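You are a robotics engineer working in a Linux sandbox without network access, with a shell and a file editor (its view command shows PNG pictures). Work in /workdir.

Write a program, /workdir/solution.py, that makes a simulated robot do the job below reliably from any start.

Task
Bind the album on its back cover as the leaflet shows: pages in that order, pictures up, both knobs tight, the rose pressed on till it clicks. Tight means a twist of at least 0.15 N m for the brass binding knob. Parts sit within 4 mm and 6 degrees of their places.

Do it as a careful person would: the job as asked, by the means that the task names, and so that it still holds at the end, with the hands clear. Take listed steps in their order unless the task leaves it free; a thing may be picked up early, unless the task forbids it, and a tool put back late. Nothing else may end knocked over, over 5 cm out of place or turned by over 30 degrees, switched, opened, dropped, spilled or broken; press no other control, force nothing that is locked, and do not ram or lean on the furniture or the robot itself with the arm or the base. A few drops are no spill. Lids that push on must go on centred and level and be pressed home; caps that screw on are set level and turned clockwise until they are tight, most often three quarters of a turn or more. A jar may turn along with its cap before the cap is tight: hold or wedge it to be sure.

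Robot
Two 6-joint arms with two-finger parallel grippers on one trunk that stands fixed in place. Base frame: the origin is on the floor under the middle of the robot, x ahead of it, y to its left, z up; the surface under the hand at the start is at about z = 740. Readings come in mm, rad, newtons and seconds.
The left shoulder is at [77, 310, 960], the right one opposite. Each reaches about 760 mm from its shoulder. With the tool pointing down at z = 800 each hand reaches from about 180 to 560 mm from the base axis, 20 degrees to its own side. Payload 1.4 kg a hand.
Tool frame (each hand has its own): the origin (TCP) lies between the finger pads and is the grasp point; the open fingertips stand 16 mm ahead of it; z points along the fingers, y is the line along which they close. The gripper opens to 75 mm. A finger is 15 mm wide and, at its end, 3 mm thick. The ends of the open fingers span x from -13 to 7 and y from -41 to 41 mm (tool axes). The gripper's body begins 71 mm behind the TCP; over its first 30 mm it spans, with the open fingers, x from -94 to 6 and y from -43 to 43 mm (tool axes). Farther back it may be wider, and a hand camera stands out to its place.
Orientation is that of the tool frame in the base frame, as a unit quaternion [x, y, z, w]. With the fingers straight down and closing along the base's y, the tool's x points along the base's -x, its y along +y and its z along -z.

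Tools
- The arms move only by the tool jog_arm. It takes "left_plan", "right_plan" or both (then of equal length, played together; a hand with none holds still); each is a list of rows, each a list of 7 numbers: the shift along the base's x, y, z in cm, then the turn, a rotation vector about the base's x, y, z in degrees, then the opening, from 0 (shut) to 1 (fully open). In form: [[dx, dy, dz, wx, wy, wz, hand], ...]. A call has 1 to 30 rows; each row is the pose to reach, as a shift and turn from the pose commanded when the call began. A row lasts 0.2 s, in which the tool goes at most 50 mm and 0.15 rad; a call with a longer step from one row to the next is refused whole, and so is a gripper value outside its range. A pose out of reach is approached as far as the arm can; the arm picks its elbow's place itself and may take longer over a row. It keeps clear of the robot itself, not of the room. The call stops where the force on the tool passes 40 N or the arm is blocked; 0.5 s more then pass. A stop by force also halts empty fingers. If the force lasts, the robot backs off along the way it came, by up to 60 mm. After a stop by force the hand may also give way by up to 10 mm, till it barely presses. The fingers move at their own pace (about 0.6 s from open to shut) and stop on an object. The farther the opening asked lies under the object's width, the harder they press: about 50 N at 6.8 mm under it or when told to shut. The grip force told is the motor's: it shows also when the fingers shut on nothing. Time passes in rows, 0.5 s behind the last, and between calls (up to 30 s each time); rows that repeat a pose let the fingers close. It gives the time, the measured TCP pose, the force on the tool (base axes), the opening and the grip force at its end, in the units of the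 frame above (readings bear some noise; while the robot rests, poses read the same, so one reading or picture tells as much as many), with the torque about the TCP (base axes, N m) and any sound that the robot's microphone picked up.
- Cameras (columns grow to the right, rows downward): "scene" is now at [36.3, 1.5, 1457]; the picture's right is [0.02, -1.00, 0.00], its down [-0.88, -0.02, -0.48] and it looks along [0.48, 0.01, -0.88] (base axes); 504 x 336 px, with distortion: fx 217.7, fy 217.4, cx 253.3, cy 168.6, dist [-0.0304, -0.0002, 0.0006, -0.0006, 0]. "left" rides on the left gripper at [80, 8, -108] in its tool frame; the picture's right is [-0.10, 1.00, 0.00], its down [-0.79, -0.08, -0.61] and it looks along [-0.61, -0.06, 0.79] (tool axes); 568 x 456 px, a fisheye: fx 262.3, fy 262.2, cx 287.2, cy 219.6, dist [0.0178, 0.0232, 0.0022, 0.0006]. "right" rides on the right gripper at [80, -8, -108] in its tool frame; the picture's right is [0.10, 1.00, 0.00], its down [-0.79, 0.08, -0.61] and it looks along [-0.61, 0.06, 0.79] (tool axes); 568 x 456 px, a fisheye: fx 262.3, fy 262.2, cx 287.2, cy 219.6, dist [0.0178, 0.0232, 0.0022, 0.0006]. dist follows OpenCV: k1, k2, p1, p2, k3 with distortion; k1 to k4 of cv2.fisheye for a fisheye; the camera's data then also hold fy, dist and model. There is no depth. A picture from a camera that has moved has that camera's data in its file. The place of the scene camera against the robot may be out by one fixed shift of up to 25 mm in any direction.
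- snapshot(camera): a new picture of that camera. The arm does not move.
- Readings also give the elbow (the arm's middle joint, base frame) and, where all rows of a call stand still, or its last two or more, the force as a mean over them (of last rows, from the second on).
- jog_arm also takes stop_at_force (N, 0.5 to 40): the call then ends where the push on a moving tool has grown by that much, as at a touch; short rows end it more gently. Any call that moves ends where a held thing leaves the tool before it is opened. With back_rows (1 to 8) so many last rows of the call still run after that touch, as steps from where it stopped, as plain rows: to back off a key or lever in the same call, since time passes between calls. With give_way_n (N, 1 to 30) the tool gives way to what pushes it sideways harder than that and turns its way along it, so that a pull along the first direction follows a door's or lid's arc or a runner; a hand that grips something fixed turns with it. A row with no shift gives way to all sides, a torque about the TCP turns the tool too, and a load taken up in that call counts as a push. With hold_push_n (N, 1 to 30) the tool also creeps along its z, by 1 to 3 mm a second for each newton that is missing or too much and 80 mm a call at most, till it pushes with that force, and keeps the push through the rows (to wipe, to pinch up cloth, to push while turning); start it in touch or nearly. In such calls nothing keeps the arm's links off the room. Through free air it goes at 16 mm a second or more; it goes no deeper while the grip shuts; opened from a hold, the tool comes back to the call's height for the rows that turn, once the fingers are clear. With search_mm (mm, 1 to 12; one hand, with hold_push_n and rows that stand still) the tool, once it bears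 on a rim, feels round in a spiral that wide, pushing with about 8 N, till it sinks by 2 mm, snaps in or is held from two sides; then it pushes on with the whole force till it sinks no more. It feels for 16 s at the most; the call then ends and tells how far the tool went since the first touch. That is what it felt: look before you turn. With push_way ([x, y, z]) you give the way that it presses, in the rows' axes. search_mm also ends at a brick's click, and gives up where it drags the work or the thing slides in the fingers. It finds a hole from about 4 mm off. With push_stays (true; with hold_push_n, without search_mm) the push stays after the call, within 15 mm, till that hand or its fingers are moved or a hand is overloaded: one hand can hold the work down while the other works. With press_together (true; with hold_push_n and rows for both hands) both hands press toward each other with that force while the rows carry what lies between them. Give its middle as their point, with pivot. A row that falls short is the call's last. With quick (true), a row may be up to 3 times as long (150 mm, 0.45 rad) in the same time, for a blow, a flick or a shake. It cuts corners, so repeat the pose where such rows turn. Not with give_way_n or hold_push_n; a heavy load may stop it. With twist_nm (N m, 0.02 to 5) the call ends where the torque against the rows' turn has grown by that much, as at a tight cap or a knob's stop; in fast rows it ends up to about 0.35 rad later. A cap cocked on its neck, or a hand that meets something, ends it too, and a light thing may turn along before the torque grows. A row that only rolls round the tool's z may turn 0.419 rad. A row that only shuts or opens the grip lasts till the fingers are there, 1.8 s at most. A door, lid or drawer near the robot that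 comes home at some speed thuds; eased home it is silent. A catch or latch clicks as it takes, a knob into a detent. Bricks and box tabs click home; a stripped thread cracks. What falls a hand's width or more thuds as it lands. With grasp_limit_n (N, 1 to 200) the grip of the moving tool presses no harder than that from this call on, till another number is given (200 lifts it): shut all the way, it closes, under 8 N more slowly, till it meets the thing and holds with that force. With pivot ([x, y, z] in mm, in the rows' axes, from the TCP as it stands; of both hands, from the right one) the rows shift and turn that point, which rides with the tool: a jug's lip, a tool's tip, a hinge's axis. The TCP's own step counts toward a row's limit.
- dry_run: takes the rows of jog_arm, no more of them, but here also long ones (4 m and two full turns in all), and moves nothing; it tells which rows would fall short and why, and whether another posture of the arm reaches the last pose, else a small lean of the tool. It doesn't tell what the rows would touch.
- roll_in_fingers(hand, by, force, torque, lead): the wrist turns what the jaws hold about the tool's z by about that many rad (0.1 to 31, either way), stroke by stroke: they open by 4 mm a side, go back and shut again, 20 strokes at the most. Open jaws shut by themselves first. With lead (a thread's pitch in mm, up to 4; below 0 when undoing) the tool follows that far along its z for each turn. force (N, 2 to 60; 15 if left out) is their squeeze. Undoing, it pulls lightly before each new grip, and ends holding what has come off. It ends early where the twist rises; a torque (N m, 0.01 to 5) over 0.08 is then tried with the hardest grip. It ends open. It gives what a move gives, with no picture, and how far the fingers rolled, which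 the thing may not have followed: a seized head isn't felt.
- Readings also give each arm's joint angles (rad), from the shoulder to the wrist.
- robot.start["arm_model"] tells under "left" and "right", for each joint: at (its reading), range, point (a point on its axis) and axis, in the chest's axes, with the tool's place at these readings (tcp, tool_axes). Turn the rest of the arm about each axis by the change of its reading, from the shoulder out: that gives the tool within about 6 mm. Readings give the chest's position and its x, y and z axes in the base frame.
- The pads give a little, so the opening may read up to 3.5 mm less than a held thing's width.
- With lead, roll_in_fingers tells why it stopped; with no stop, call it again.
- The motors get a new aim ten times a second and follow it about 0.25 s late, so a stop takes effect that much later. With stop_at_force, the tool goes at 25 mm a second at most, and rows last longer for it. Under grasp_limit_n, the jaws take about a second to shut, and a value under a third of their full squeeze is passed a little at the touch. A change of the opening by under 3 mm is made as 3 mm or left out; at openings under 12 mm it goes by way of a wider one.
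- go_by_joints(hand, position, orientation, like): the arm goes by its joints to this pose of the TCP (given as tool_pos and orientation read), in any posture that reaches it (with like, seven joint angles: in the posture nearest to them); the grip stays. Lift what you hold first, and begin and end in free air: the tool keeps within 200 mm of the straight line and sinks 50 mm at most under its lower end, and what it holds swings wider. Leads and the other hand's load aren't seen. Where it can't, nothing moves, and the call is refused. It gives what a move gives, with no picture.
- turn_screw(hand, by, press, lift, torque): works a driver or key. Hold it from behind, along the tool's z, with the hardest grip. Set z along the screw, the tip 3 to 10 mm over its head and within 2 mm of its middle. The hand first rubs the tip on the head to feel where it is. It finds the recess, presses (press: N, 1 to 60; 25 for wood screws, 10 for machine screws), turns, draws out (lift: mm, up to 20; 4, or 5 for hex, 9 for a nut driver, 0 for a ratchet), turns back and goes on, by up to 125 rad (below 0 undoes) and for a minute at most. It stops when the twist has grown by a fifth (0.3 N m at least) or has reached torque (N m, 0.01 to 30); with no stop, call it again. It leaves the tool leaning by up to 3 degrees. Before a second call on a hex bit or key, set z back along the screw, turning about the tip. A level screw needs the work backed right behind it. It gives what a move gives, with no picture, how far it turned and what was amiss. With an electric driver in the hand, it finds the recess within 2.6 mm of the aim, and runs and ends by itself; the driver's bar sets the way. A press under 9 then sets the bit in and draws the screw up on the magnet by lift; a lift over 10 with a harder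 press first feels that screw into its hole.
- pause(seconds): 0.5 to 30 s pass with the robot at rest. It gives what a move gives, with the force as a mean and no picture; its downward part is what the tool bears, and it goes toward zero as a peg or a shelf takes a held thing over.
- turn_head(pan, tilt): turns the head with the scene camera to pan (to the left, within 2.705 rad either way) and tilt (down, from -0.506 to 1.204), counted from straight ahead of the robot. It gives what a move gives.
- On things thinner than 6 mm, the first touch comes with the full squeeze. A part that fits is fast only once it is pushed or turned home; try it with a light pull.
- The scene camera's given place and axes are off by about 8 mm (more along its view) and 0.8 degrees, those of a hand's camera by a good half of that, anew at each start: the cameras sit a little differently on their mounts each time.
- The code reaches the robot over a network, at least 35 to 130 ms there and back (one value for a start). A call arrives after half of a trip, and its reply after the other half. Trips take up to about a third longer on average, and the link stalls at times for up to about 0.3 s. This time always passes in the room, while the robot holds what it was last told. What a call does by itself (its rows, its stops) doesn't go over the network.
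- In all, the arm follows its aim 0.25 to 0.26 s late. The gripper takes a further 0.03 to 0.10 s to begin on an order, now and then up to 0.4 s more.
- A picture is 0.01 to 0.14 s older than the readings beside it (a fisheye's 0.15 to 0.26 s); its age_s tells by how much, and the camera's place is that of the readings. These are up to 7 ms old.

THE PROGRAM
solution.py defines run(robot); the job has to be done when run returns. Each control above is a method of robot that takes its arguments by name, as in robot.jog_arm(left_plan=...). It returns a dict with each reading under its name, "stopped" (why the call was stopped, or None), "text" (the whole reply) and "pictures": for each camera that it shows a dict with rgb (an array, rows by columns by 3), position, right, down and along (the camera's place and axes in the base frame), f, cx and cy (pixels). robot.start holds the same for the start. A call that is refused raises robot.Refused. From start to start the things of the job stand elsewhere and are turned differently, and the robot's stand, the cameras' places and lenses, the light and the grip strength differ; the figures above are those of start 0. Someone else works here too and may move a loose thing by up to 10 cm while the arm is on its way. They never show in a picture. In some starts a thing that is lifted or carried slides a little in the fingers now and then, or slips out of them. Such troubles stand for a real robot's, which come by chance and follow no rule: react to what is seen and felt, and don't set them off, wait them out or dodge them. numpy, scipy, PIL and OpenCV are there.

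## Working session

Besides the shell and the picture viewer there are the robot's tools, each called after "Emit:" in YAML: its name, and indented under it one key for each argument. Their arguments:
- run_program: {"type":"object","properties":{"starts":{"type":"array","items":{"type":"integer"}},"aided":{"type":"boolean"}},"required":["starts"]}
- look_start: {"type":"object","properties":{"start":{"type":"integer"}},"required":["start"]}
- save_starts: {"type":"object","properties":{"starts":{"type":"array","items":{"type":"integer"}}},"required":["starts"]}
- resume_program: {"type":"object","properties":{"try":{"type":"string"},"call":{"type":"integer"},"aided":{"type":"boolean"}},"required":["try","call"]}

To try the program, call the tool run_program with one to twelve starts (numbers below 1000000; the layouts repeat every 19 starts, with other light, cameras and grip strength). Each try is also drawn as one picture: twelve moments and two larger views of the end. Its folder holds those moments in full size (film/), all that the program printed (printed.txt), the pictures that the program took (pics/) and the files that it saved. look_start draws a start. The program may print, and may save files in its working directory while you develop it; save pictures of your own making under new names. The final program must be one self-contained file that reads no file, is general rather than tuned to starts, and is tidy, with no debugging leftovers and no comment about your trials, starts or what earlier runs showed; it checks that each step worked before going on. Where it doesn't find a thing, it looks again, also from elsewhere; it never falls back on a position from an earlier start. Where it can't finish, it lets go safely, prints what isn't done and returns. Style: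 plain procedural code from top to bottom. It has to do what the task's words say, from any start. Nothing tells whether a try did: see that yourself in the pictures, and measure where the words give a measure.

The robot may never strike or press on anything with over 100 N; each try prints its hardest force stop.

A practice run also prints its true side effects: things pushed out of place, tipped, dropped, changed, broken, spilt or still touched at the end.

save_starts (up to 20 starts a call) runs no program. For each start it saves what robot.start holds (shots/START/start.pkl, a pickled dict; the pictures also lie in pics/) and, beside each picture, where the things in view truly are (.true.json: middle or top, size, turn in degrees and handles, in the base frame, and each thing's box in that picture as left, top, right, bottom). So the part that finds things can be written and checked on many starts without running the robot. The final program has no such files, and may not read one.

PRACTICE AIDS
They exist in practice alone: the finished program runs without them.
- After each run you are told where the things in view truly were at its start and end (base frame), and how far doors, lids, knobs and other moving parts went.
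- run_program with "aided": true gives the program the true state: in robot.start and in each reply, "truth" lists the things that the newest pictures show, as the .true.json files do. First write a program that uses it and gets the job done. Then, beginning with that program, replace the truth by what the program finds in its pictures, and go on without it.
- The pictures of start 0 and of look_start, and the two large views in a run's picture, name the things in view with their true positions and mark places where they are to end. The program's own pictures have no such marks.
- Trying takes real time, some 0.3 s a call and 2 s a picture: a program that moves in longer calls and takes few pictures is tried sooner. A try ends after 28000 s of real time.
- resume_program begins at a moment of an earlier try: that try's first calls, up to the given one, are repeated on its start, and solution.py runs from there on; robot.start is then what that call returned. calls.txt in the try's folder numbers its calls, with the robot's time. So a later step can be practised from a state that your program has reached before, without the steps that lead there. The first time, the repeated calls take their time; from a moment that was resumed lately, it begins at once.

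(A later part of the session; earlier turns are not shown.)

```bash
cd /workdir && cat src/e_parts.py
```

```text
# ---------------------------------------------------------------- the parts and where they stand

def box_distance(points, half):
    """Level distance from a rectangle about the origin; negative inside."""
    d = np.abs(points[..., :2]) - half
    return length(np.maximum(d, 0)) + np.minimum(d.max(-1), 0)


def off_board(points):
    return box_distance(np.asarray(points)[..., :2] - world["board"], BOARD_HALF)


def is_page(kind):
    return "half" in PARTS[kind]


def holes_of(kind):
    return np.c_[HOLES, [0, 0]] if is_page(kind) else np.zeros((1, 3))


def blocks_of(thing):
    """Rounded upright boxes that enclose a thing: pose, half sizes, corner radius, height."""
    part, T = PARTS[thing["kind"]], thing["pose"]
    if is_page(thing["kind"]):
        return [(T, part["half"], 0, part["slab"]), (T @ pose([*PLAQUE_AT, 0]), PLAQUE_HALF, 0, part["height"])]
    return [(T, np.zeros(2), part["radius"], part["height"])]


def album_blocks():
    blocks = [(pose([*world["jig"], BOARD_Z]), JIG_HALF, 0, COVER_SLAB)]
    blocks += [(world["album"] @ pose([*hole, 0]), np.zeros(2), COLLAR_RADIUS + 1, POST_TOP) for hole in HOLES]
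    return blocks + [block for thing in world["placed"] for block in blocks_of(thing)]


def clearance(points, blocks, margin=0.0):
    """How far each point stays from the nearest block, when the blocks are widened by margin."""
    least = np.full(points.shape[:-1], 100.0)
    for T, half, radius, height in blocks:
        local = apply(inverse(T), points)
        least = np.minimum(least, np.maximum(box_distance(local, half) - radius - margin, local[..., 2] - height))
    return least


def hide_blocks(pic, blocks):
    """The free pixels of a picture that these blocks don't cover."""
    free = pic["free"].astype(np.uint8)
    ways = np.exp(1j * np.linspace(0, 2 * np.pi, 24, endpoint=False))
    ways = np.stack([ways.real, ways.imag], 1)
    for T, half, radius, height in blocks:
        rim = ways / np.abs(ways).max(1, keepdims=True) * half + ways * radius
        pixels = project(pic, apply(T, [[*p, z] for p in rim for z in (0, height)]))
        cv2.fillConvexPoly(free, cv2.convexHull(np.round(pixels).astype(np.int32)), 0)
    return free > 0


def ground_height(points, thing):
    """The height of whatever the thing could lie on at these points."""
    heights = np.where(off_board(points) < 0, BOARD_Z, TABLE_Z)
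    kind, flat = thing["kind"], points.reshape(-1, 3)[:, :2]
    later = list(PARTS)[list(PARTS).index(kind) + 1:] if is_page(kind) else PARTS
    below = [other for other in world["loose"] if is_page(other["kind"]) and other["kind"] in later] + world["placed"]
    blocks = [(world["album"], COVER_HALF, 0, COVER_SLAB)] + [block for other in below for block in blocks_of(other)]
    for T, half, radius, height in blocks + album_blocks()[1:3] * is_page(kind):
        if length(T[:2, 3] - flat[0]) < length(half) + radius + length(np.ptp(flat, axis=0)):
            local = (points[..., :2] - T[:2, 3]) @ T[:2, :2]
            top = np.round(T[2, 3] + height + local @ T[2, :2], 1)
            heights = np.where(box_distance(local, half) < radius, np.maximum(heights, top), heights)
    return heights


def axis_pose(middle, axis, kind, yaw=0.0):
    """The pose of a part with its middle and its axis as given."""
    turn = np.cross(UP, axis)
    turn *= np.arccos(min(axis[2], 1)) / max(length(turn), 1e-9)
    return nudge(pose(middle, yaw), np.r_[0, 0, 0, turn]) @ pose(-UP * PARTS[kind]["height"] / 2)


def rest_pose(thing, place, yaw=0.0):
    """How a part comes to rest with its middle over place: flat, or leaning on an edge."""
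    kind = thing["kind"]
    half, radius = PARTS[kind].get("half", np.zeros(2)), PARTS[kind].get("radius", 0)
    under = plane_points(-half - radius, half + radius + 0.1, 0, 2.0 if is_page(kind) else 0.75).reshape(-1, 3)
    under = under[box_distance(under, half) <= radius]
    spots = apply(pose([0, 0, 0], yaw), under)
    heights = ground_height(spots + [*place, 0], thing)
    if np.ptp(heights) < 1.5:
        return pose([*place, heights.max()], yaw)
    slope = linprog([0, 0, 1], -spots - UP, -heights, bounds=(None, None)).x[:2]
    if length(slope) < 0.01:
        return pose([*place, heights.max()], yaw)
    downhill = np.r_[-slope / length(slope), 0]
    leans = np.radians(np.arange(0, 48, 1.5))
    poses = [axis_pose([*place, 0], UP * np.cos(lean) + downhill * np.sin(lean), kind, yaw) for lean in leans]
    points = np.array([apply(T, under) for T in poses])
    lifts = (ground_height(points, thing) - points[..., 2]).max(1)
    return nudge(poses[lifts.argmin()], UP * lifts.min())


def middle_of(thing):
    return apply(thing["pose"], UP * PARTS[thing["kind"]]["height"] / 2)


# ---------------------------------------------------------------- finding parts in a view from above

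def top_view(pics, low, high):
    """The pictures laid flat and blended, with the board as neutral grey. "sight" is low where the view is slanted."""
    points = plane_points(low, high, BOARD_Z + 8, 1.0)
    on_album = box_distance(points[..., :2] - world["album"][:2, 3], COVER_HALF) < 0
    tops = [thing["pose"][2, 3] + PARTS[thing["kind"]]["slab"] for thing in world["placed"] if is_page(thing["kind"])]
    points[on_album, 2] = max(tops, default=BOARD_Z + COVER_SLAB) + 8
    colour, weights, sight = 0, 1e-12, 0
    for pic in pics:
        pixels = project(pic, points)
        ways = pic["pose"][:3, 3] - points
        free, bare = (sample(np.float32(mask), pixels) > 0.99 for mask in (pic["free"], hide_blocks(pic, album_blocks()[1:])))
        steep = ways[..., 2] / length(ways) * np.where(on_album, free, bare)
        weight = np.where(steep > 0.5, (steep * 200 / length(ways)) ** 8, 0)
        balance = np.exp(-np.array([pic["tint"][0], 0, pic["tint"][1]]))
        colour = colour + sample(pic["colour"], pixels) * balance * weight[..., None]
        weights, sight = weights + weight, np.maximum(sight, steep)
    colour = (colour / weights[..., None]).astype(np.float32)
    sight = sight * (points[..., 0] > world["board"][0] - BOARD_HALF[0] - 25)
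    return dict(points=points, colour=colour, tint=tint_of(blur(colour, 0.8)), sight=sight, seen=sight > 0.5)


def ring_mean(image, inner, outer, sector=None):
    """Around each pixel the mean over a ring, or over one sixth of it."""
    x, y = np.mgrid[-int(outer):int(outer) + 1, -int(outer):int(outer) + 1]
    kernel = (np.hypot(x, y) >= inner) & (np.hypot(x, y) <= outer)
    if sector is not None:
        kernel &= np.arctan2(y, x) % (2 * np.pi) // (np.pi / 3) == sector
    return cv2.filter2D(image.astype(np.float32), -1, (kernel / kernel.sum()).astype(np.float32))


def within(tint, low, high):
    return np.all((tint > low) & (tint < high), -1)


def find_page(view, kind):
    """The best match of a rectangle of the page's colour with the plaque left out: score, place and yaw."""
    part = PARTS[kind]
    like = length(view["tint"] - part["tint"]) < 0.45 * length(np.array(part["tint"]))
    evidence = cv2.blur((np.where(like, 1.0, -1.0) * view["seen"]).astype(np.float32), (3, 3))[::3, ::3]
    evidence = cv2.copyMakeBorder(evidence, 38, 38, 38, 38, cv2.BORDER_CONSTANT, value=0)
    raster = plane_points([-114, -114], [115, 115], 0, 3.0)
    best = -1, None, None
    for yaw in range(0, 360, 4) if (like & view["seen"]).sum() > 4000 else ():
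        local = apply(pose([0, 0, 0], -yaw), raster)
        outside = box_distance(local, part["half"])
        inside = np.minimum(-outside, box_distance(local[..., :2] - PLAQUE_AT, PLAQUE_HALF))
        template = np.tanh(inside / 3) * np.clip((15 - outside) / 6, 0, 1)
        score = cv2.matchTemplate(evidence, (template / np.abs(template).sum()).astype(np.float32), cv2.TM_CCORR)
        i, j = np.unravel_index(score.argmax(), score.shape)
        if score[i, j] > best[0]:
            best = score[i, j], view["points"][3 * i, 3 * j, :2], yaw
    return best


def round_part_scores(view):
    """For each round part a map of how well it fits at each place; above 0.55 counts as found."""
    tint, points = view["tint"], view["points"] * [1, 1, 0] + TABLE_Z * UP
    pages = [blocks_of(thing)[0] for thing in world["loose"] if is_page(thing["kind"])]
    on_pages, on_album = clearance(points, pages) < 2, clearance(points, album_blocks()[:1]) < 0
    seen = view["seen"] & ~on_pages & ~(on_album & (parts_left("front cover") > 0))
    light = np.log(view["colour"][..., 0] + 10)
    label = box_distance(points[..., :2] - world["board"] - LABEL_AT, LABEL_HALF) < 6
    wood = within(tint, *WOOD)
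    brass = within(tint, [0.05, -3.0], [0.8, -0.65]) & seen
    petals = within(tint, [0.05, -0.3], [0.2, 0.08]) & (np.hypot(*np.gradient(blur(light, 0.8))) > 0.018) & seen & ~label
    ground = within(tint, [-0.15, -0.25], [0.05, 0.12]) | within(tint, [0.17, -3.0], [0.8, -0.15]) | label | on_album | ~seen
    hole = ring_mean(light, 0, 2)
    alone = (on_pages | on_album) * (0.7 - 2 * ring_mean(wood, 12, 15))
    ring = [np.minimum(ring_mean(wood, 5, 7.5, k), np.maximum((ring_mean(light, 5, 7.5, k) - hole) / 0.5, alone)) for k in range(6)]
    rose = [0.95 * ring_mean(petals, 0, 13)] + [ring_mean(ground, 27, 35, k) for k in range(6)]
    scores = dict(ring=np.min(ring, 0), knob=ring_mean(brass, 0, 11) - 0.7 * ring_mean(brass, 17, 22), rose=np.min(rose, 0))
    possible = (ring_mean(view["seen"], 0, 8) > 0.99) & (clearance(points, album_blocks()[1:3]) > 6)
    return {kind: score * possible for kind, score in scores.items()}


def parts_left(kind):
    return PARTS[kind]["count"] - sum(thing["kind"] == kind for thing in world["placed"])


def notice_parts(pics, middle, reach):
    """Bring the list of loose parts up to date with these pictures, around middle."""
    view = top_view(pics, middle - reach, middle + reach)

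    def keep(kind, found):
        for old in [thing for thing in world["loose"] if thing["kind"] == kind]:
            world["loose"].remove(old)
            index = np.round(middle_of(old)[:2] - middle + reach).astype(int)
            patch = view["sight"][max(0, index[0] - 12):max(0, index[0] + 12), max(0, index[1] - 12):max(0, index[1] + 12)]
            in_view = patch.shape == (24, 24) and patch.min() > 0.72 and not is_page(kind)
            if not in_view and all(length(middle_of(old) - middle_of(new)) > 18 for new in found):
                found.append(old)
        world["loose"] += found[:parts_left(kind)]

    for kind in filter(is_page, PARTS):
        score, place, yaw = find_page(view, kind) if parts_left(kind) else (0, None, None)
        trace("page", kind, score, level=2)
        keep(kind, [dict(kind=kind, pose=pose([*place, BOARD_Z], yaw))] if score > 0.45 else [])
    for kind, score in round_part_scores(view).items():
        found = []
        while score.max() > 0.55 and len(found) < parts_left(kind):
            peak = view["points"][np.unravel_index(score.argmax(), score.shape)]
            near = length((view["points"] - peak)[..., :2]) < 1.7 * PARTS[kind]["radius"]
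            place = view["points"][near & (score > 0.85 * score.max())].mean(0)[:2]
            found.append(dict(kind=kind, pose=rest_pose(dict(kind=kind), place), score=score.max()))
            score[near] = 0
        trace(kind, [round(float(f["score"]), 2) for f in found], "rest", score.max(), level=2)
        keep(kind, found)


# ---------------------------------------------------------------- measuring a pose from outlines

def box_outline(eye, middle, half, low, high, share=0.9):
    """The outline of an upright box as seen from eye: rows of point, outward direction and tangent."""
    rows = []
    for axis in (0, 1):
        for sign in (-1, 1):
            out, along = sign * np.eye(3)[axis], np.eye(3)[1 - axis]
            z = low if (eye[axis] - middle[axis]) * sign > half[axis] else high
            rows += [[np.r_[middle, z] + out * half[axis] + along * s, out, along]
                     for s in np.linspace(-share, share, int(half[1 - axis] / 3.5)) * half[1 - axis]]
    return np.array(rows)


def round_outline(eye, middle, radius, low, high, count):
    angles = np.linspace(0, 2 * np.pi, count, endpoint=False)
    out = np.stack([np.cos(angles), np.sin(angles), np.zeros(count)], 1)
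    points = np.r_[middle, 0] + radius * out
    points[:, 2] = np.where(np.sum(out * (eye - points), 1) > 0, low, high)
    return np.stack([points, out, np.cross(UP, out)], 1)


def post_outline(eye, middle, low):
    side = np.cross(UP, eye - np.r_[middle, 0])
    side /= length(side)
    heights = np.r_[np.arange(COLLAR_Z - 6, low, -3.0), np.linspace(COLLAR_Z + 0.5, POST_TOP - 0.5, 6)]
    radii = np.interp(heights, [COLLAR_Z - 1, COLLAR_Z, POST_TOP], [SHAFT_RADIUS, COLLAR_RADIUS, TIP_RADIUS])
    rows = [[np.r_[middle, z] + s * side * radius, s * side, UP] for s in (-1, 1) for z, radius in zip(heights, radii)]
    tip = round_outline(eye, middle, TIP_RADIUS, -1, POST_TOP, 16)
    return np.concatenate([rows, tip[tip[:, 0, 2] > 0]])


def outline_of(kind, eye):
    part, origin = PARTS[kind], np.zeros(2)
    if is_page(kind):
        rows = [box_outline(eye, origin, part["half"], 0, part["slab"]),
                box_outline(eye, PLAQUE_AT, PLAQUE_HALF, part["slab"], part["plaque"])]
        rows += [round_outline(eye, hole, part["hole"], part["slab"], part["slab"], 12) for hole in HOLES]
    elif kind == "ring":
        rows = [round_outline(eye, origin, *part["rim"], 40), round_outline(eye, origin, *part["bore"], 20)]
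    else:
        rows = [round_outline(eye, origin, *part["rim"], 48)]
    return np.concatenate(rows)


def visible_outline(pic, T, kind):
    """Points, pixels and normals of the outline that a part at T would show. The album counts as a kind too."""
    eye = apply(inverse(T), pic["pose"][:3, 3])
    if kind == "album":
        edge = box_outline(eye, np.zeros(2), COVER_HALF, 0, COVER_SLAB, 0.55)
        bare = hide_blocks(pic, [block for thing in world["placed"] for block in blocks_of(thing)])
        rows = [edge[sample(bare.astype(np.float32), project(pic, apply(T, edge[None, :, 0])))[0] > 0.99]]
        top = max([thing["pose"][2, 3] + 8 - BOARD_Z for thing in world["placed"]] + [COVER_SLAB + 8])
        rows = np.concatenate(rows + [post_outline(eye, hole, top) for hole in HOLES[2 - parts_left("knob"):]])
    else:
        rows = outline_of(kind, eye)
    points = apply(T, rows[:, 0])
    pixels, normals = outline_pixels(pic, points, rows[:, 1] @ T[:3, :3].T, rows[:, 2] @ T[:3, :3].T)
    seen = sample(pic["free"].astype(np.float32), pixels[None])[0] > 0.99
    return points[seen], pixels[seen], normals[seen]


def outline_contrast(pics, T, kind):
    steps = [0.0] * 10
    for pic in pics:
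        _, pixels, normals = visible_outline(pic, T, kind)
        if len(pixels):
            inner, outer = sample(pic["edges"], np.array([pixels - 1.2 * normals, pixels + 1.2 * normals]))
            steps += list(np.minimum(length(outer - inner), 2.5))
    return np.mean(steps)


def fit_pose(pics, T, kind, doubt, reaches):
    """Move a pose onto the edges in the pictures. doubt is how far it may be off, in mm and degrees.

    Returns the pose and the share of its outline that lies on an edge.
    """
    first, prior = T, np.diag(np.r_[doubt[:3], np.radians(doubt[3:])] ** -2.0)
    for reach in reaches:
        rows = [np.zeros((0, 8))]
        for pic in pics:
            points, pixels, normals = visible_outline(pic, T, kind)
            if len(points):
                offsets, heights = find_edges(pic["edges"], pixels, normals, reach)
                slope = np.stack([np.sum((project(pic, points + d) - pixels) * normals, 1) for d in np.eye(3) / 100], 1) * 100
                rows.append(np.c_[slope, np.cross(points - T[:3, 3], slope), offsets, heights])
        rows = np.vstack(rows)
        if len(rows) < 12:
            return first, 0.0
        weights = np.clip((rows[:, 7] - 0.25) / 0.6, 0, 1)
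        T = nudge(T, robust_step(rows[:, :6], rows[:, 6], weights, prior, gap(T, first), max(0.7, reach / 4)))
    return T, np.mean((np.abs(rows[:, 6]) < 1.1) & (rows[:, 7] > 0.3))


def fit_near(pics, T, kind, doubt):
    """Like fit_pose, searching close by and, where that fits clearly better, farther off."""
    close, far = (fit_pose(pics, T, kind, doubt, reaches) for reaches in ((5, 3, 2, 2), (14, 8, 5, 3, 2, 2)))
    return far if far[1] > close[1] + 0.1 else close


def rose_match(pic, middle, axes):
    """How well a rose with each of these axes fits the picture, as maps across the line of sight through middle."""
    way = middle - pic["pose"][:3, 3]
    way /= length(way)
    across = np.linalg.svd(way[None])[2][1:]
    pixels = project(pic, middle + plane_points([-44, -44], [44.1, 44.1], 0, 0.5)[..., :2] @ across)
    colour, free = sample(blur(pic["colour"], 0.8), pixels), sample(pic["free"].astype(np.float32), pixels)
    red, blue = (tint_of(colour) - pic["tint"]).transpose(2, 0, 1)
    petal = np.where((colour.max(-1) > 240) & (blue > -0.15), 1, np.clip(np.minimum(red - 0.045, 0.21 - red) / 0.03, -1, 1))
    green = np.where((red < -0.05) & (blue < -0.25), 3.0, -0.7)
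    petal = np.where(green > 0, -1, petal)
    raster = plane_points([-24, -24], [24.1, 24.1], 0, 0.5)[..., :2]

    def patch(axis, z, radius, half_height):
        shape = across @ (radius ** 2 * np.eye(3) + (half_height ** 2 - radius ** 2) * np.outer(axis, axis)) @ across.T
        spots = raster - across @ axis * (z - PARTS["rose"]["height"] / 2)
        return np.clip(0.5 + (1 - np.sqrt(np.sum(spots @ np.linalg.inv(shape) * spots, -1))) * radius / 2.5, 0, 1)

    maps = []
    for axis in axes:
        blossom, base = patch(axis, *BLOSSOM), patch(axis, *ROSE_BASE)
        maps.append(sum(cv2.matchTemplate(np.float32(image * free), np.float32(template / 3400), cv2.TM_CCORR)
                        for image, template in ((petal, blossom), (green, base * (1 - blossom)))))
    return across, maps


def measure_rose(pics, thing, reach):
    """The rose's pose and how well it fits. Several pictures also tell whether it stands or lies on its side."""
    middle, axes = middle_of(thing), [thing["pose"][:3, 2]]
    if len(pics) > 1:
        axes = [UP] + [np.array([np.cos(a), np.sin(a), 1]) / np.sqrt(2) for a in np.radians(np.arange(0, 360, 10))]
    places = plane_points(middle - reach, middle + reach + 0.1, 0, 0.5)
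    matches = [rose_match(pic, middle, axes) for pic in pics]
    best = -1, None, None
    for k, axis in enumerate(axes):
        heights = middle[2:] if len(pics) == 1 else np.unique(ground_height(places, thing).round()) + (10 if k == 0 else 12)
        for z in heights:
            spots = places + z * UP
            score = np.mean([sample(maps[k], (40 + 2 * (spots - middle) @ across.T)[..., ::-1]) for across, maps in matches], 0)
            if score.max() > best[0]:
                best = score.max(), spots[score > score.max() - 0.01].mean(0), axis
    return axis_pose(best[1], best[2], "rose"), best[0]


def measure_loose(pics, thing, reach):
    """Measure a part that lies within reach of where it is thought to be. Returns whether it is there."""
    kind, T = thing["kind"], thing["pose"]
    if is_page(kind):
        starts = T, rest_pose(thing, middle_of(thing)[:2], yaw_of(T))
        T, share = max((fit_pose(pics, T, kind, [5] * 6, (2 * reach, reach, 3, 2, 2)) for T in starts), key=lambda fit: fit[1])
    elif kind == "rose":
        T, share = measure_rose(pics, thing, reach)
    else:
        shifts = plane_points([-reach] * 2, [reach + 0.1] * 2, 0, 1.0).reshape(-1, 3)
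        poses = [nudge(T, s) if thing.get("on_post") else rest_pose(thing, (middle_of(thing) + s)[:2]) for s in shifts]
        T = max(poses, key=lambda T: outline_contrast(pics, T, kind))
        T, share = fit_pose(pics, T, kind, FLAT_DOUBT if tilt_of(T) < 1 else [1, 1, 1, 3, 3, 0.02], (2, 2, 2))
    trace("measured", kind, T[:3, 3], yaw_of(T), tilt_of(T), share, level=2)
    if share > 0.55:
        thing["pose"] = T
    return share > 0.55


def measure_album(pics):
    T, share = fit_pose(pics, world["album"], "album", [1, 1, 0.02, 0.02, 0.02, 0.6], (4, 3, 2, 2))
    trace("album", T[:2, 3] - world["jig"], yaw_of(T), share, level=2)
    if share > 0.5:
        world["album"] = T


def is_at(pics, kind, goal):
    """Whether the pictures show a part of this kind at the pose goal."""
    if kind == "rose":
        T, share = measure_rose(pics[-1:], dict(kind=kind, pose=goal), 6)
    else:
        T, share = fit_near(pics, goal, kind, [2] * 6 if is_page(kind) else FLAT_DOUBT)
    trace("is at", kind, gap(T, goal) * D6, share)
    miss = apply(T, holes_of(kind)) - apply(goal, holes_of(kind))
    return share > 0.55 and length(miss).max() < 3.5 and tilt_of(T) < 3
```

```bash
cd /workdir && cat src/f_plan.py src/z_main.py
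```

```text
# ---------------------------------------------------------------- choosing a grip

def make_grips(kind):
    """Tool poses in the part's frame, by turn about its axis and by style (pitch and height)."""
    part = PARTS[kind]
    spot = np.r_[PLAQUE_AT if is_page(kind) else [0, 0], part["grip_z"]]
    styles = []
    for pitch, lift in GRIP_STYLES:
        touch = np.clip(0.4 + pitch / 10, -2.6, 4.0)
        rise = ((6.9 if pitch > 0 else -6.1) - touch) * np.sin(np.radians(pitch))
        styles.append(hand_pose(UP * (rise + lift), 0, pitch) @ pose([-touch, 0, -16]))
    return np.array([pose(spot, turn) @ styles for turn in range(0, 360, 90 if is_page(kind) else 15)])


def grip_width(kind, grip):
    if is_page(kind):
        return 2 * np.abs(grip[..., :2, 1]) @ PLAQUE_HALF
    return np.full(grip.shape[:-2], 2 * PARTS[kind]["radius"])


def open_width(kind, grip):
    return np.minimum(grip_width(kind, grip) + PARTS[kind]["room"], OPENING)


def beyond_leaflet(points):
    """How far points lie behind the nearest place where the leaflet can stand: leaning back from the board's rear edge."""
    return points[..., 0] - world["board"][0] - BOARD_HALF[0] - LEAFLET_SLOPE * (points[..., 2] - TABLE_Z)


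def pose_costs(arm, tools, openings, blocks):
    """How awkward each tool pose is, for the joints and for the things around; infinite where it is impossible."""
    typical = np.r_[arm["signs"][0] * np.radians(bearing_to(arm, tools[0, :3, 3])), 0.75, 1.0, 1.0, np.pi / 2, 0]
    T = kinematics(arm, typical)[0]
    commands = nudge(T, -reading_error(arm, typical)) @ inverse(T) @ tools
    raised = commands.copy()
    raised[:, 2, 3] += np.maximum(TRAVEL_Z - tools[:, 2, 3], 0)
    q = np.array([solve_joints(arm, commands), solve_joints(arm, raised)])
    to_limit = np.minimum(q - arm["limits"][:, 0], arm["limits"][:, 1] - q).min((0, 2))
    elbow = q[..., 2].min(0)
    costs = np.full(len(tools), np.inf)
    able = (to_limit > 0.08) & (elbow > 0.55)
    tools, to_limit, elbow = tools[able], to_limit[able], elbow[able]
    fingers = FINGER_POINTS + np.sign(FINGER_POINTS) * [0, 0.5, 0] * openings[able, None, None]
    fingers, bulk = (points @ tools[:, :3, :3].transpose(0, 2, 1) + tools[:, None, :3, 3] for points in (fingers, BULK_POINTS))
    hand = np.concatenate([fingers, bulk], 1)
    room = clearance(fingers, blocks).min(1, initial=99)
    over_ground = (hand[..., 2] - np.where(off_board(hand) < 2, BOARD_Z, TABLE_Z)).min(1, initial=99)
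    fine = (room > 1) & (over_ground > 0.8) & (clearance(bulk, blocks, 15).min(1, initial=99) > 6)
    fine &= (bulk[..., 2].min(1, initial=999) > BOARD_Z + 15) & (hand[..., 0].min(1, initial=999) > NEAREST_X)
    pitch = np.degrees(np.arcsin(-tools[:, 2, 0]))
    cost = ((pitch - 5) / 22) ** 2 + (pitch < 0) + 25 * tools[:, 2, 1] ** 2
    cost += 8 * np.maximum(1 - elbow, 0) ** 2 + 10 * np.maximum(0.4 - to_limit, 0) ** 2 + np.maximum(9 - room, 0) ** 2 / 12
    cost += np.maximum(beyond_leaflet(hand).max(1, initial=-99) + 10, 0) / 8
    cost += np.maximum(hand[..., 1].max(1, initial=0) - world["board"][1] - BOARD_HALF[1] - 70, 0) / 8
    costs[able] = np.where(fine, cost, np.inf)
    return costs


def grip_costs(kind, T, blocks):
    """The cost of each grip on a part at T, by hand, turn and style."""
    grips = PARTS[kind]["grips"]
    near = [b for b in blocks if length(b[0][:2, 3] - T[:2, 3]) < length(b[1]) + b[2] + 200]
    tools, openings = (T @ grips).reshape(-1, 4, 4), open_width(kind, grips).ravel()
    costs = np.array([pose_costs(arm, tools, openings, near) for arm in arms.values()]).reshape(2, *grips.shape[:2])
    return costs + 0.03 * grip_width(kind, grips) * is_page(kind) + 0.7 * GRIP_STYLES[:, 1]


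def best_pair(kind, takes, gives, goal):
    """The grip that best serves both to take a part and to set it at goal. A round part may arrive turned."""
    total = takes + (gives if is_page(kind) else gives.min(1, keepdims=True))
    hand, turn, style = key = np.unravel_index(total.argmin(), total.shape)
    if not is_page(kind):
        goal = goal @ pose([0, 0, 0], 15.0 * (gives[hand, :, style].argmin() - turn))
    return dict(cost=total[key], key=key, arm=list(arms.values())[hand], grip=PARTS[kind]["grips"][turn, style], goal=goal)


def free_spots(thing, blocks):
    """Poses on the bare board where a part can be set down."""
    kind = thing["kind"]
    places = plane_points(world["board"] - BOARD_HALF + 30, world["board"] + BOARD_HALF, BOARD_Z, 12).reshape(-1, 3)
    handy = (world["jig"] - [80, 0] + thing["pose"][:2, 3]) / 2
    places = places[np.argsort(length(places[:, :2] - handy))]
    if is_page(kind):
        half = PARTS[kind]["half"]
        cover, margin, yaws = plane_points(-half, half + 1, 0, half / [4, 6]).reshape(-1, 3), 8, range(0, 360, 15)
    else:
        cover, margin, yaws = np.zeros((1, 3)), PARTS[kind]["radius"] + 25, [0]
    places = places[clearance(places, blocks) > margin + np.abs(cover).max(0)[0]]
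    spots = []
    for yaw in yaws:
        points = places[:, None] + apply(pose([0, 0, 0], yaw), cover)
        free = places[(clearance(points, blocks).min(1) > margin) & (off_board(points).max(1) < 5 - margin)]
        for _ in range(6 if is_page(kind) else 40):
            if len(free):
                spots.append(pose(free[0], yaw))
                free = free[length(free - free[0]) > 35]
    return spots


def grip_frame(thing):
    """The frame that grips are laid out in. A leaning round part is gripped as if it stood straighter."""
    T, part = thing["pose"], PARTS[thing["kind"]]
    if is_page(thing["kind"]) or tilt_of(T) < 5:
        return T
    back = np.cross(T[:3, 2], UP)
    back *= np.radians(min(tilt_of(T), part["rights_from"])) / length(back)
    return nudge(T @ pose(UP * part["height"] / 2), np.r_[0, 0, 0, back]) @ pose(-UP * part["height"] / 2)


def blocks_around(thing):
    return album_blocks() + [block for other in world["loose"] if other is not thing for block in blocks_of(other)]


def plan_move(thing, target, liked=None):
    """How to take a part and where to bring it: to its target, or first to a spot where it can be gripped anew."""
    kind, T, blocks = thing["kind"], grip_frame(thing), blocks_around(thing)
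    takes = grip_costs(kind, T, blocks)
    takes[:, np.abs((T @ PARTS[kind]["grips"])[:, 0, :3, 1] @ thing["pose"][:3, 2]) > 0.1] = np.inf
    if liked is not None:
        takes[liked] -= 1.5
    for hand, turn, _ in thing.get("failed", ()):
        takes[hand, turn] += 5
    gives = grip_costs(kind, nudge(target, 5 * UP), album_blocks())
    if kind == "knob":
        gives = np.max([np.roll(gives, steps, 1) for steps in range(FIRST_TURN // 15 + 1)], 0)
    best = dict(best_pair(kind, takes, gives, target), relay=False)
    if T is not thing["pose"]:
        best["cost"] = np.inf
    if best["cost"] > takes.min() + RELAY_COST + 3:
        for spot in free_spots(thing, blocks):
            there = grip_costs(kind, spot, blocks)
            plan = dict(best_pair(kind, takes, there, spot), relay=True)
            onward = best_pair(kind, there, gives, target)["cost"]
            plan["cost"] += RELAY_COST + min(onward, 40 + length(spot[:2, 3] - target[:2, 3]) / 10)
            best = min(best, plan, key=lambda option: option["cost"])
    return best if np.isfinite(best["cost"]) else None


def plan_aside(thing):
    """The best free spot to set a part down with the grip that holds it."""
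    kind, blocks = thing["kind"], blocks_around(thing)
    takes = np.full((2, *PARTS[kind]["grips"].shape[:2]), np.inf)
    takes[thing["plan"]["key"]] = 0
    plans = [best_pair(kind, takes, grip_costs(kind, spot, blocks), spot) for spot in free_spots(thing, blocks)]
    return min(plans, key=lambda plan: plan["cost"])


def plan_strokes(thing):
    """The hand and the grip that can turn a placed knob farthest in one stroke, and the turns that the stroke runs between."""
    others = album_blocks()[:3] + [block for other in world["placed"] if other is not thing for block in blocks_of(other)]
    costs = grip_costs("knob", thing["pose"], others)
    best = -np.inf, None
    for hand, style, turn in np.argwhere(np.isfinite(costs).transpose(0, 2, 1) & (GRIP_STYLES[:, 1:] == 0)):
        worst = np.maximum.accumulate(np.roll(costs[hand, :, style], -turn))
        merit = np.sqrt(np.arange(len(worst))) * 4 - worst
        if merit.max() > best[0] and merit.argmax() > 1:
            arm, grip = list(arms.values())[hand], PARTS["knob"]["grips"][0, style]
            best = merit.max(), (arm, grip, 15.0 * (turn + merit.argmax()), 15.0 * turn)
    require(best[1], "no hand can turn the knob")
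    return best[1]


def look_around(robot, place):
    """Pictures of a place from up to three sides."""
    pics = []
    eyes = np.array([[0, 90], [0, -90], [90, 0], [-90, 0], [-90, 70], [-90, -70], [-170, 0], [-150, 90], [-150, -90]])
    turns = np.array([hand_pose([0, 0, 0], yaw, pitch) for yaw in range(-180, 180, 15) for pitch in (0, 15, 30)])
    for eye in np.c_[eyes + place[:2], np.full(len(eyes), BOARD_Z + 205)]:
        options = []
        for arm in arms.values():
            tools = turns.copy()
            tools[:, :3, 3] = eye - tools[:, :3, :3] @ arm["mount"][:3, 3]
            sight = (place - eye) / length(place - eye) @ (tools[:, :3, :3] @ arm["mount"][:3, :3])
            costs = pose_costs(arm, tools, np.zeros(len(tools)), []) + 2 * arm["parked"]
            costs[(sight[:, 2] < 0.74) | (sight[:, 1] > -0.12) | (sight[:, 1] < -0.6)] = np.inf
            options.append((costs.min(), arm, tools[costs.argmin()]))
        cost, arm, tool = min(options, key=lambda option: option[0])
        if cost < 12 and travel(robot, arm, tool, 0):
            pics.append(look(robot, arm))
        if len(pics) == 3:
            break
    return pics


# ---------------------------------------------------------------- the job

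def steps():
    """The leaflet's steps: each part, and its place on the back cover."""
    z = COVER_SLAB
    for page in ("red page", "teal page", "yellow page"):
        yield page, [0, 0, z]
        z += PARTS[page]["slab"]
        for hole in HOLES:
            yield "ring", [*hole, z]
        z += PARTS["ring"]["height"]
    yield "front cover", [0, 0, z]
    for hole in HOLES:
        yield "knob", [*hole, z + PARTS["front cover"]["slab"]]
    yield "rose", [*PLAQUE_AT, z + PARTS["front cover"]["plaque"]]


def goal_of(kind, place):
    """A step's pose. The rose goes by the front cover, which has some play on the posts."""
    T = world["album"] @ pose(place)
    if kind == "rose":
        cover = next(thing for thing in world["placed"] if thing["kind"] == "front cover")
        T[:2, 3] = apply(cover["pose"], [*PLAQUE_AT, PARTS["front cover"]["plaque"]])[:2]
    return T


def measure_cover(robot):
    cover = next(thing for thing in world["placed"] if thing["kind"] == "front cover")
    pics = look_around(robot, middle_of(cover))
    T, share = fit_near(pics, cover["pose"], "front cover", [2, 2, 0.5, 0.2, 0.2, 2])
    trace("cover", gap(T, cover["pose"]) * D6, share, [is_at(pics, "knob", t["pose"]) for t in world["placed"][-2:]])
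    if share > 0.55:
        cover["pose"] = T


def free_hands(robot):
    """After a setback: set aside what a hand still holds, open the fingers and draw them up."""
    for arm in arms.values():
        if arm["load"]:
            put_down(robot, arm, plan_aside(arm["load"])["goal"])
        elif true_tool(arm)[2, 3] < TRAVEL_Z:
            set_fingers(robot, arm, max(arm["opening"], arm["width"] + 12))
            slide(robot, arm, 45 * UP)


def find_lost(robot, goal):
    """Look for the part that is missing: in its place, on a post, or around where it was last."""
    kind, place = world["lost"]
    place = np.r_[place[:2], min(place[2], goal[2, 3])]
    pics = look_around(robot, place)
    del world["lost"]
    if length(place[:2] - goal[:2, 3]) < 80:
        heights = [goal[2, 3] + THREAD_START * (kind == "knob")] + [BOARD_Z + z for z, _, _ in PARTS[kind]["ledges"][1:]]
        for z in heights:
            thing = dict(kind=kind, pose=nudge(goal, UP * (z - goal[2, 3])), turn=0.0, near_seat=False, idle=[])
            if is_at(pics, kind, thing["pose"]):
                thing.update(fast=kind not in ("knob", "rose"), on_post=True)
                world["placed" if z == heights[0] else "loose"].append(thing)
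                return
    notice_parts(pics, place[:2], np.array([200, 200]))
    for thing in world["loose"]:
        if thing["kind"] == kind != "rose" and length(middle_of(thing)[:2] - place[:2]) < 120:
            measure_loose(pics, thing, 6)


def survey_all(robot):
    pics = [pic for arm in arms.values() for pic in survey(robot, arm)]
    notice_parts(pics + look_around(robot, world["album"][:3, 3]), world["board"], np.array([280, 560]))


def bring(robot, kind, goal):
    """Take the handiest part of a kind, one that lies on something first, and bring it a move nearer to its place."""
    things = [thing for thing in world["loose"] if thing["kind"] == kind]
    if not things:
        survey_all(robot)
        things = [thing for thing in world["loose"] if thing["kind"] == kind]
    require(things, f"no {kind} is to be seen")
    if kind == "rose" and not measure_loose(look_around(robot, middle_of(things[0])), things[0], 12):
        remove(world["loose"], things[0])
        world["lost"] = kind, middle_of(things[0])
        raise Setback("the rose isn't where it was")
    options = [(plan, thing) for thing in things if (plan := plan_move(thing, goal))]
    if not options:
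        world["loose"] = [thing for thing in world["loose"] if thing["kind"] != kind]
        raise Setback(f"no hand can take the {kind}")
    plan, thing = min(options, key=lambda option: option[0]["cost"] - 100 * (middle_of(option[1])[2] > BOARD_Z + 6.5 and kind == "ring"))
    trace("STEP", kind, plan["arm"]["hand"], GRIP_STYLES[plan["key"][2]], plan["cost"], plan["relay"], thing["pose"][:3, 3])
    plan = go_over(robot, thing, plan, goal)
    take(robot, thing, plan)
    if plan["relay"]:
        put_down(robot, plan["arm"], plan["goal"])
    else:
        set_on_album(robot, plan["arm"], plan["goal"])


def do_step(robot, index, kind, place):
    """Work at one step till its part is on and fast. Returns whether it is."""
    troubled = False
    for _ in range(14):
        try:
            if troubled:
                free_hands(robot)
                troubled = False
            if "lost" in world:
                find_lost(robot, goal_of(kind, place))
            if len(world["placed"]) == index:
                bring(robot, kind, goal_of(kind, place))
            if len(world["placed"]) > index:
                thing = world["placed"][index]
                if not thing["fast"]:
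                    (screw_home if kind == "knob" else press_again)(robot, thing)
                return True
        except (Setback, robot.Refused) as trouble:
            print(f"Step {index + 1}: {trouble}.")
            trace("SETBACK", trouble)
            troubled = True
    return False


def get_ready(robot):
    """Find the board, calibrate both arms on it and list the parts. Returns whether that worked."""
    for kind in PARTS:
        PARTS[kind]["grips"] = make_grips(kind)
    for hand in SIDE:
        set_up_arm(robot.start, hand)
    for arm in arms.values():
        park(robot, arm)
    if not find_back_cover(robot):
        return False
    pics = []
    for arm in arms.values():
        views = calibrate(robot, arm) or calibrate(robot, arm)
        if not views:
            return False
        world.setdefault("album", pose([*world["jig"], BOARD_Z]))
        pics += views + survey(robot, arm)
    measure_album([pic for pic in pics if pic["located"]])
    notice_parts(pics, world["board"], np.array([280, 560]))
    trace([t["kind"] for t in world["loose"]])
    return True


def bind_album(robot):
    """Returns the kinds of the parts that aren't on and fast."""
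    todo = list(steps())
    for index, (kind, place) in enumerate(todo):
        if kind == "rose":
            for again in (index - 2, index - 1):
                world["placed"][again].update(fast=False, near_seat=True)
                if not do_step(robot, again, *todo[again]):
                    return ["knob", "rose"]
            measure_cover(robot)
        if not do_step(robot, index, kind, place):
            return [kind for kind, _ in todo[index:]]
    return []


def run(robot):
    missing = bind_album(robot) if get_ready(robot) else [kind for kind, _ in steps()]
    for _ in range(3):
        try:
            if missing:
                free_hands(robot)
            for arm in arms.values():
                park(robot, arm)
            break
        except (Setback, robot.Refused) as trouble:
            print(f"Clearing the hands: {trouble}.")
    print("Not done: " + ", ".join(missing) + "." if missing else "The album is bound, both knobs are tight and the rose has clicked.")
```

```bash
cd /workdir && cat src/g_act.py
```

```text
# ---------------------------------------------------------------- taking and setting down

def remove(things, thing):
    things[:] = [other for other in things if other is not thing]


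def look_at_load(robot, arm, strict=True):
    """Look, and measure how the held part sits in the fingers. A round part that has slid has to be gripped anew."""
    pic, thing = look(robot, arm), arm["load"]
    kind = thing["kind"]
    T = expected = pic["tool"] @ thing["in_hand"]
    if kind != "rose":
        doubt = [3, 3, 1, 3, 3, 3] if is_page(kind) else [2, 2, 0.1, 0.5, 0.5, 0.01]
        T, share = fit_near([pic], T, kind, doubt)
        slid = length(apply(T, holes_of(kind)) - apply(expected, holes_of(kind))).max()
        trace("load", kind, gap(inverse(pic["tool"]) @ T, thing["in_hand"]) * D6, share, slid, pic["located"], level=2 if slid > 1.5 or share < 0.5 else 3)
        require(not strict or share > 0.35 and (is_page(kind) or slid < 2), f"the {kind} slid in the fingers")
        if is_page(kind) and share > 0.35 and slid > 2:
            thing["in_hand"] = inverse(pic["tool"]) @ T
    thing.update(pose=T, seen_in_hand=inverse(pic["tool"]) @ T)
    return pic


def go_over(robot, thing, plan, target):
    """Bring the open hand over a part and measure the part. Returns the plan for it as it really lies."""
    kind = thing["kind"]
    for _ in range(3):
        arm, key = plan["arm"], plan["key"]
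        thing["failed"] = thing.get("failed", []) + [key]
        tool = grip_frame(thing) @ plan["grip"]
        require(travel(robot, arm, nudge(tool, 40 * UP), open_width(kind, plan["grip"])), f"the way to the {kind} is blocked")
        if not measure_loose([look(robot, arm)], thing, 4):
            remove(world["loose"], thing)
            world["lost"] = kind, middle_of(thing)
            raise Setback(f"the {kind} isn't where it was")
        thing["failed"].pop()
        plan = plan_move(thing, target, key)
        require(plan, f"no hand can take the {kind}")
        if plan["key"] == key:
            return plan
    raise Setback(f"no steady grip found for the {kind}")


def take(robot, thing, plan):
    """Sink the open fingers round a part, shut them and lift it."""
    kind, arm = thing["kind"], plan["arm"]
    thing["failed"].append(plan["key"])
    come_down(robot, arm, command_for(arm, nudge(grip_frame(thing) @ plan["grip"], 6 * UP - LAG)), [0, 0, 16])
    pic = look(robot, arm)
    require(measure_loose([pic], thing, 2) or kind == "rose", f"the {kind} has moved")
    tool = grip_frame(thing) @ plan["grip"]
    miss = gap(nudge(tool, 6 * UP), pic["tool"])
    trace("grip miss", miss * D6, arm["force"], level=2)
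    slide(robot, arm, miss - np.r_[6 * UP, 0, 0, 0])
    set_fingers(robot, arm, 0)
    pic = look(robot, arm)
    trace("shut", gap(pic["tool"], tool) * D6, arm["force"], arm["width"], level=2)
    require(abs(arm["width"] - grip_width(kind, plan["grip"]) + 1.5) < 4, f"the fingers missed the {kind}")
    T = thing["pose"]
    if not is_page(kind):
        T = nudge(T, -pic["tool"][:3, 1] * [1, 1, 0] * apply(inverse(pic["tool"]), middle_of(thing))[1])
    if kind != "rose":
        T = fit_pose([pic], T, kind, [2, 2, 0.02, 0.02, 0.02, 3 if is_page(kind) else 0.02], (5, 3, 2, 2))[0]
    thing.update(in_hand=inverse(pic["tool"]) @ T, lean=inverse(grip_frame(thing)) @ thing["pose"], width=arm["width"],
                 plan=plan, failed=[], on_post=False)
    arm["load"] = thing
    remove(world["loose"], thing)
    slide(robot, arm, 20 * UP)
    look_at_load(robot, arm)


def let_go(robot, arm):
    thing, arm["load"] = arm["load"], None
    set_fingers(robot, arm, open_width(thing["kind"], thing["plan"]["grip"]))
    slide(robot, arm, 45 * UP)


def put_down(robot, arm, spot):
    """Set the held part on the bare board. One that leans in the fingers rights itself there."""
    thing = arm["load"]
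    rise = PARTS[thing["kind"]].get("radius", 0) * np.sin(np.radians(tilt_of(thing["lean"])))
    touching = nudge(spot @ thing["lean"], rise * UP)
    travel(robot, arm, nudge(touching @ inverse(thing["in_hand"]), 25 * UP))
    look_at_load(robot, arm, False)
    command = command_for(arm, nudge(touching @ inverse(thing["in_hand"]), -LAG))
    require(command is not None and length(thing["pose"][:2, 3] - spot[:2, 3]) < 25, "the free spot is out of reach")
    come_down(robot, arm, command, [0, 0, 16])
    let_go(robot, arm)
    thing["pose"] = spot
    world["loose"].append(thing)


# ---------------------------------------------------------------- threading parts on

def line_up(robot, arm, goal):
    """Bring the held part down to the pose goal, till its holes are in their places."""
    thing = arm["load"]
    holes = holes_of(thing["kind"])
    require(travel(robot, arm, nudge(goal @ inverse(thing["in_hand"]), 18 * UP)), "the way to the album is blocked")
    look_at_load(robot, arm)
    command = command_for(arm, nudge(goal @ inverse(thing["seen_in_hand"]), -LAG))
    require(command is not None, "the album is out of reach with this grip")
    for count in range(8):
        come_down(robot, arm, command, apply(thing["in_hand"], holes.mean(0)))
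        pic = look_at_load(robot, arm)
        miss = apply(goal, holes) - apply(thing["pose"], holes)
        trace("miss", miss.ravel(), tilt_of(thing["pose"]), arm["force"], level=2)
        if length(miss[:, :2]).max() < 0.8 + 0.1 * count and miss[:, 2].max() < 2.5 and tilt_of(thing["pose"]) < 1.5:
            break
        command = nudge(command, gap(goal @ inverse(thing["seen_in_hand"]), pic["tool"]) / (1.2 + count / 2))


def ease_on(robot, arm, goal):
    """Ease the held part past its ledges. Where it catches, lift it and try where the posts now seem to be."""
    thing = arm["load"]
    kind = thing["kind"]
    holes, ledges = holes_of(kind), PARTS[kind]["ledges"]
    line_up(robot, arm, nudge(goal, UP * (BOARD_Z + ledges[0][0] + 3 - goal[2, 3])))
    middle = apply(goal, holes).mean(0)
    offsets = plane_points([-5, -5], [5.1, 5.1], 0, 0.2)[..., :2]
    belief = np.exp(-0.5 * (length(offsets) / (1.5 if kind == "rose" else 0.7)) ** 2)
    command = nudge(arm["command"], UP * (BOARD_Z - apply(thing["pose"], holes)[:, 2].mean()))
    stage, caught = 0, False
    for _ in range(25):
        rows = [nudge(command, UP * (ledges[stage][0] + rise)) for rise in (8.5, 8.5, 2, -2.5 - ledges[stage][2])]
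        send(robot, arm, fill_rows(arm["command"], rows if caught else rows[-1:]))
        look_at_load(robot, arm)
        now = apply(thing["pose"], holes)
        height, miss = now[:, 2].max() - BOARD_Z, (now.mean(0) - middle)[:2]
        trace("peck", stage, height, miss, wrap(yaw_of(thing["pose"]) - yaw_of(goal)), tilt_of(thing["pose"]), arm["force"], level=2)
        passed = sum(height < z - sink for z, _, sink in ledges)
        if passed == len(ledges):
            return
        stage, caught = passed, passed <= stage
        for k, (_, play, _) in enumerate(ledges[:passed + caught]):
            belief = belief * (0.5 + 0.45 * np.tanh((length(offsets - miss) - play) / 0.4) * (1 if k == passed else -1))
        if caught:
            aim = offsets[np.unravel_index(blur(belief, 2).argmax(), belief.shape)]
            turn = np.radians(wrap(yaw_of(goal) - yaw_of(thing["pose"]))) * UP * is_page(kind)
            shift = np.r_[aim - miss, 0] + np.cross(turn, command[:3, 3] - middle)
            command = nudge(command, 0.7 * np.r_[shift, turn])
    raise Setback(f"the {kind} doesn't go on")


def set_on_album(robot, arm, goal):
    """Thread the held part on, let go and see that it is there. A knob gets its first turn, the rose its press."""
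    thing = arm["load"]
    kind = thing["kind"]
    ease_on(robot, arm, goal)
    if kind == "knob":
        goal = nudge(goal, THREAD_START * UP)
        commands = [pressing(arm, T, 3) for T in turned(arm, goal[:3, 3], np.linspace(0, FIRST_TURN, 13))]
        send(robot, arm, fill_rows(arm["command"], commands + turned(arm, goal[:3, 3], [FIRST_TURN])))
        thing.update(turn=0.0, near_seat=False, idle=[])
    else:
        slide(robot, arm, UP * (goal[2, 3] - 0.5 - thing["pose"][2, 3]))
    thing["fast"] = press_home(robot, arm) if kind == "rose" else kind != "knob"
    let_go(robot, arm)
    pic = look(robot, arm)
    if not is_at([pic], kind, goal) and not (kind == "rose" and thing["fast"]):
        world["lost"] = kind, goal[:3, 3]
        raise Setback(f"the {kind} isn't in its place")
    thing["pose"] = goal
    world["placed"].append(thing)
    measure_album([pic])


# ---------------------------------------------------------------- fastening

def turned(arm, axis, angles):
    """The present command, turned clockwise by these angles about the upright line through the true point axis."""
    pivot = axis + arm["read"][:3, 3] - true_tool(arm)[:3, 3]
    return [pose(pivot, -angle) @ pose(-pivot) @ arm["command"] for angle in angles]


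def twist_at(arm, axis):
    """The torque against a clockwise turn about the upright line through axis."""
    return arm["moment"][2] + np.cross(true_tool(arm)[:3, 3] - axis, arm["force"])[2] / 1000


def grip_in_place(robot, arm, thing, grip, depth):
    """Centre the open fingers on a part that sits on the album, no more than depth too low, and shut them.

    Returns how far off they were at first.
    """
    misses = []
    for count in range(6):
        pic = look(robot, arm)
        if thing["kind"] == "knob":
            T, share = fit_pose([pic], thing["pose"], "knob", FLAT_DOUBT, (4, 3, 2, 2))
            thing["pose"] = T if share > 0.6 else thing["pose"]
        miss = gap(thing["pose"] @ grip, pic["tool"])
        misses.append(miss[:3])
        trace("regrip", miss * D6, arm["force"], level=2)
        slack = 0.15 * count
        if abs(miss[:3] @ pic["tool"][:3, 1]) < 1.5 + 2 * slack and length(miss[:2]) < 2.5 + 2 * slack and -1.3 - slack < miss[2] < depth + slack:
            break
        slide(robot, arm, 0.7 * miss)
    set_fingers(robot, arm, 0)
    return misses[0]


def holds(arm, kind):
    return abs(arm["width"] - 2 * PARTS[kind]["radius"] + 1) < 2


def open_in_place(robot, arm, opening):
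    """Take all strain off the arm, then open the fingers."""
    send(robot, arm, fill_rows(arm["command"], [arm["read"]]))
    set_fingers(robot, arm, opening)


def orbit(arm, knob, grip, first, last, step):
    """Commands that carry the hand round the knob's axis, from one turn to another."""
    turns = np.linspace(first, last, int(abs(last - first) / step) + 2)
    commands = [command_for(arm, knob["pose"] @ pose([0, 0, 0], turn) @ grip) for turn in turns]
    return [T for T in commands if T is not None]


def stroke(robot, arm, knob, grip, first, last):
    """Turn the gripped knob clockwise: briskly while it runs free, in small steps once the twist rises. Returns the turn reached."""
    axis, middle, turn = knob["pose"][:3, 3], (first + last) / 2, first
    feeling = 4 * knob["near_seat"]
    while turn > last + 4 and holds(arm, "knob") and length(arm["force"][:2]) < 7:
        far = knob["turn"] + first - turn < 360 * (THREAD_START - 1.5)
        if feeling:
            whole = send(robot, arm, turned(arm, axis, [2.5] * 2))
            twist = twist_at(arm, axis) - np.clip(np.median(knob["idle"] or [0.08]), 0, 0.15)
            feeling = 4 if twist > 0.07 else feeling - 1
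            knob["fast"] = twist > TIGHT and not far and length(arm["force"][:2]) < 7
            trace("feel", first - turn, twist, arm["force"], arm["width"], level=2)
            ended = twist > TIGHT or not whole
        else:
            commands = [pressing(arm, T, 2) for T in orbit(arm, knob, grip, turn, last, 8 if far else 5)]
            whole = send(robot, arm, fill_rows(arm["command"], commands), twist_nm=0.22 if far else 0.12)
            feeling = 4 * ("torque" in arm["stopped"])
            knob["idle"] += [twist_at(arm, axis)] * whole
            ended = not feeling
        turn = middle + wrap(yaw_of(true_tool(arm) @ inverse(grip)) - yaw_of(knob["pose"]) - middle)
        if ended:
            break
    knob["near_seat"] = feeling > 0
    return turn


def screw_home(robot, knob):
    """Turn a knob clockwise, stroke by stroke, till it is tight."""
    arm, grip, first, last = plan_strokes(knob)
    grip = nudge(grip, 0.5 * UP)
    opening, start = open_width("knob", grip), pose([0, 0, 0], first) @ grip
    trace("strokes", arm["hand"], first, last, np.degrees(np.arcsin(-grip[2, 0])))
    require(travel(robot, arm, nudge(knob["pose"] @ start, 30 * UP), opening), "the way to the knob is blocked")
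    if not is_at([look(robot, arm)], "knob", knob["pose"]):
        if knob["turn"] < 180:
            remove(world["placed"], knob)
            world["lost"] = "knob", middle_of(knob)
        raise Setback("the knob isn't to be seen on its post")
    send(robot, arm, fill_rows(arm["command"], [command_for(arm, nudge(knob["pose"] @ start, -LAG))], 10))
    trim, vain = np.zeros(3), 0
    for count in range(60):
        height = max(THREAD_START - knob["turn"] / 360, 0)
        trim += grip_in_place(robot, arm, knob, start, 1.3 + min(height, 1.5)) * 0.6 * (count > 0)
        turn = stroke(robot, arm, knob, grip, first, last)
        knob["pose"] = nudge(knob["pose"], -UP * min(height, (first - turn) / 360))
        knob["turn"] += first - turn
        trace("stroke", knob["turn"], twist_at(arm, knob["pose"][:3, 3]), arm["force"], arm["width"], trim, level=2)
        open_in_place(robot, arm, opening)
        vain = vain + 1 if first - turn < 20 else 0
        if knob["fast"] or vain == 3 or knob["turn"] > 360 * (THREAD_START + 3):
            break
        back = orbit(arm, knob, grip, turn, first, 7.5)
        send(robot, arm, fill_rows(arm["command"], [nudge(T, trim * k / len(back)) for k, T in enumerate(back, 1)]))
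    slide(robot, arm, 45 * UP)
    require(knob["fast"], "the knob doesn't get tight")


def press_home(robot, arm):
    """Press what the fingers hold straight down, harder and harder, till it clicks. Returns whether it did."""
    rest, clicks = arm["command"], world["clicks"]
    for force in range(5, 40, 5):
        clicked = world["clicks"] > clicks
        whole = send(robot, arm, fill_rows(arm["command"], [pressing(arm, rest, force)] * 3, 10))
        trace("press", force, arm["force"], world["clicks"] - clicks, level=2)
        if clicked or not whole:
            break
    send(robot, arm, fill_rows(arm["command"], [rest] * 2, 10))
    return world["clicks"] > clicks


def press_again(robot, rose):
    costs = grip_costs("rose", rose["pose"], album_blocks()[:-1])
    plan = best_pair("rose", costs, costs, rose["pose"])
    arm, tool, opening = plan["arm"], rose["pose"] @ plan["grip"], open_width("rose", plan["grip"])
    require(travel(robot, arm, nudge(tool, 30 * UP), opening), "the way to the rose is blocked")
    slide(robot, arm, -30 * UP)
    grip_in_place(robot, arm, rose, plan["grip"], 2)
    rose["fast"] = holds(arm, "rose") and press_home(robot, arm)
    open_in_place(robot, arm, opening)
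    slide(robot, arm, 45 * UP)
    require(rose["fast"], "the rose doesn't click")
```

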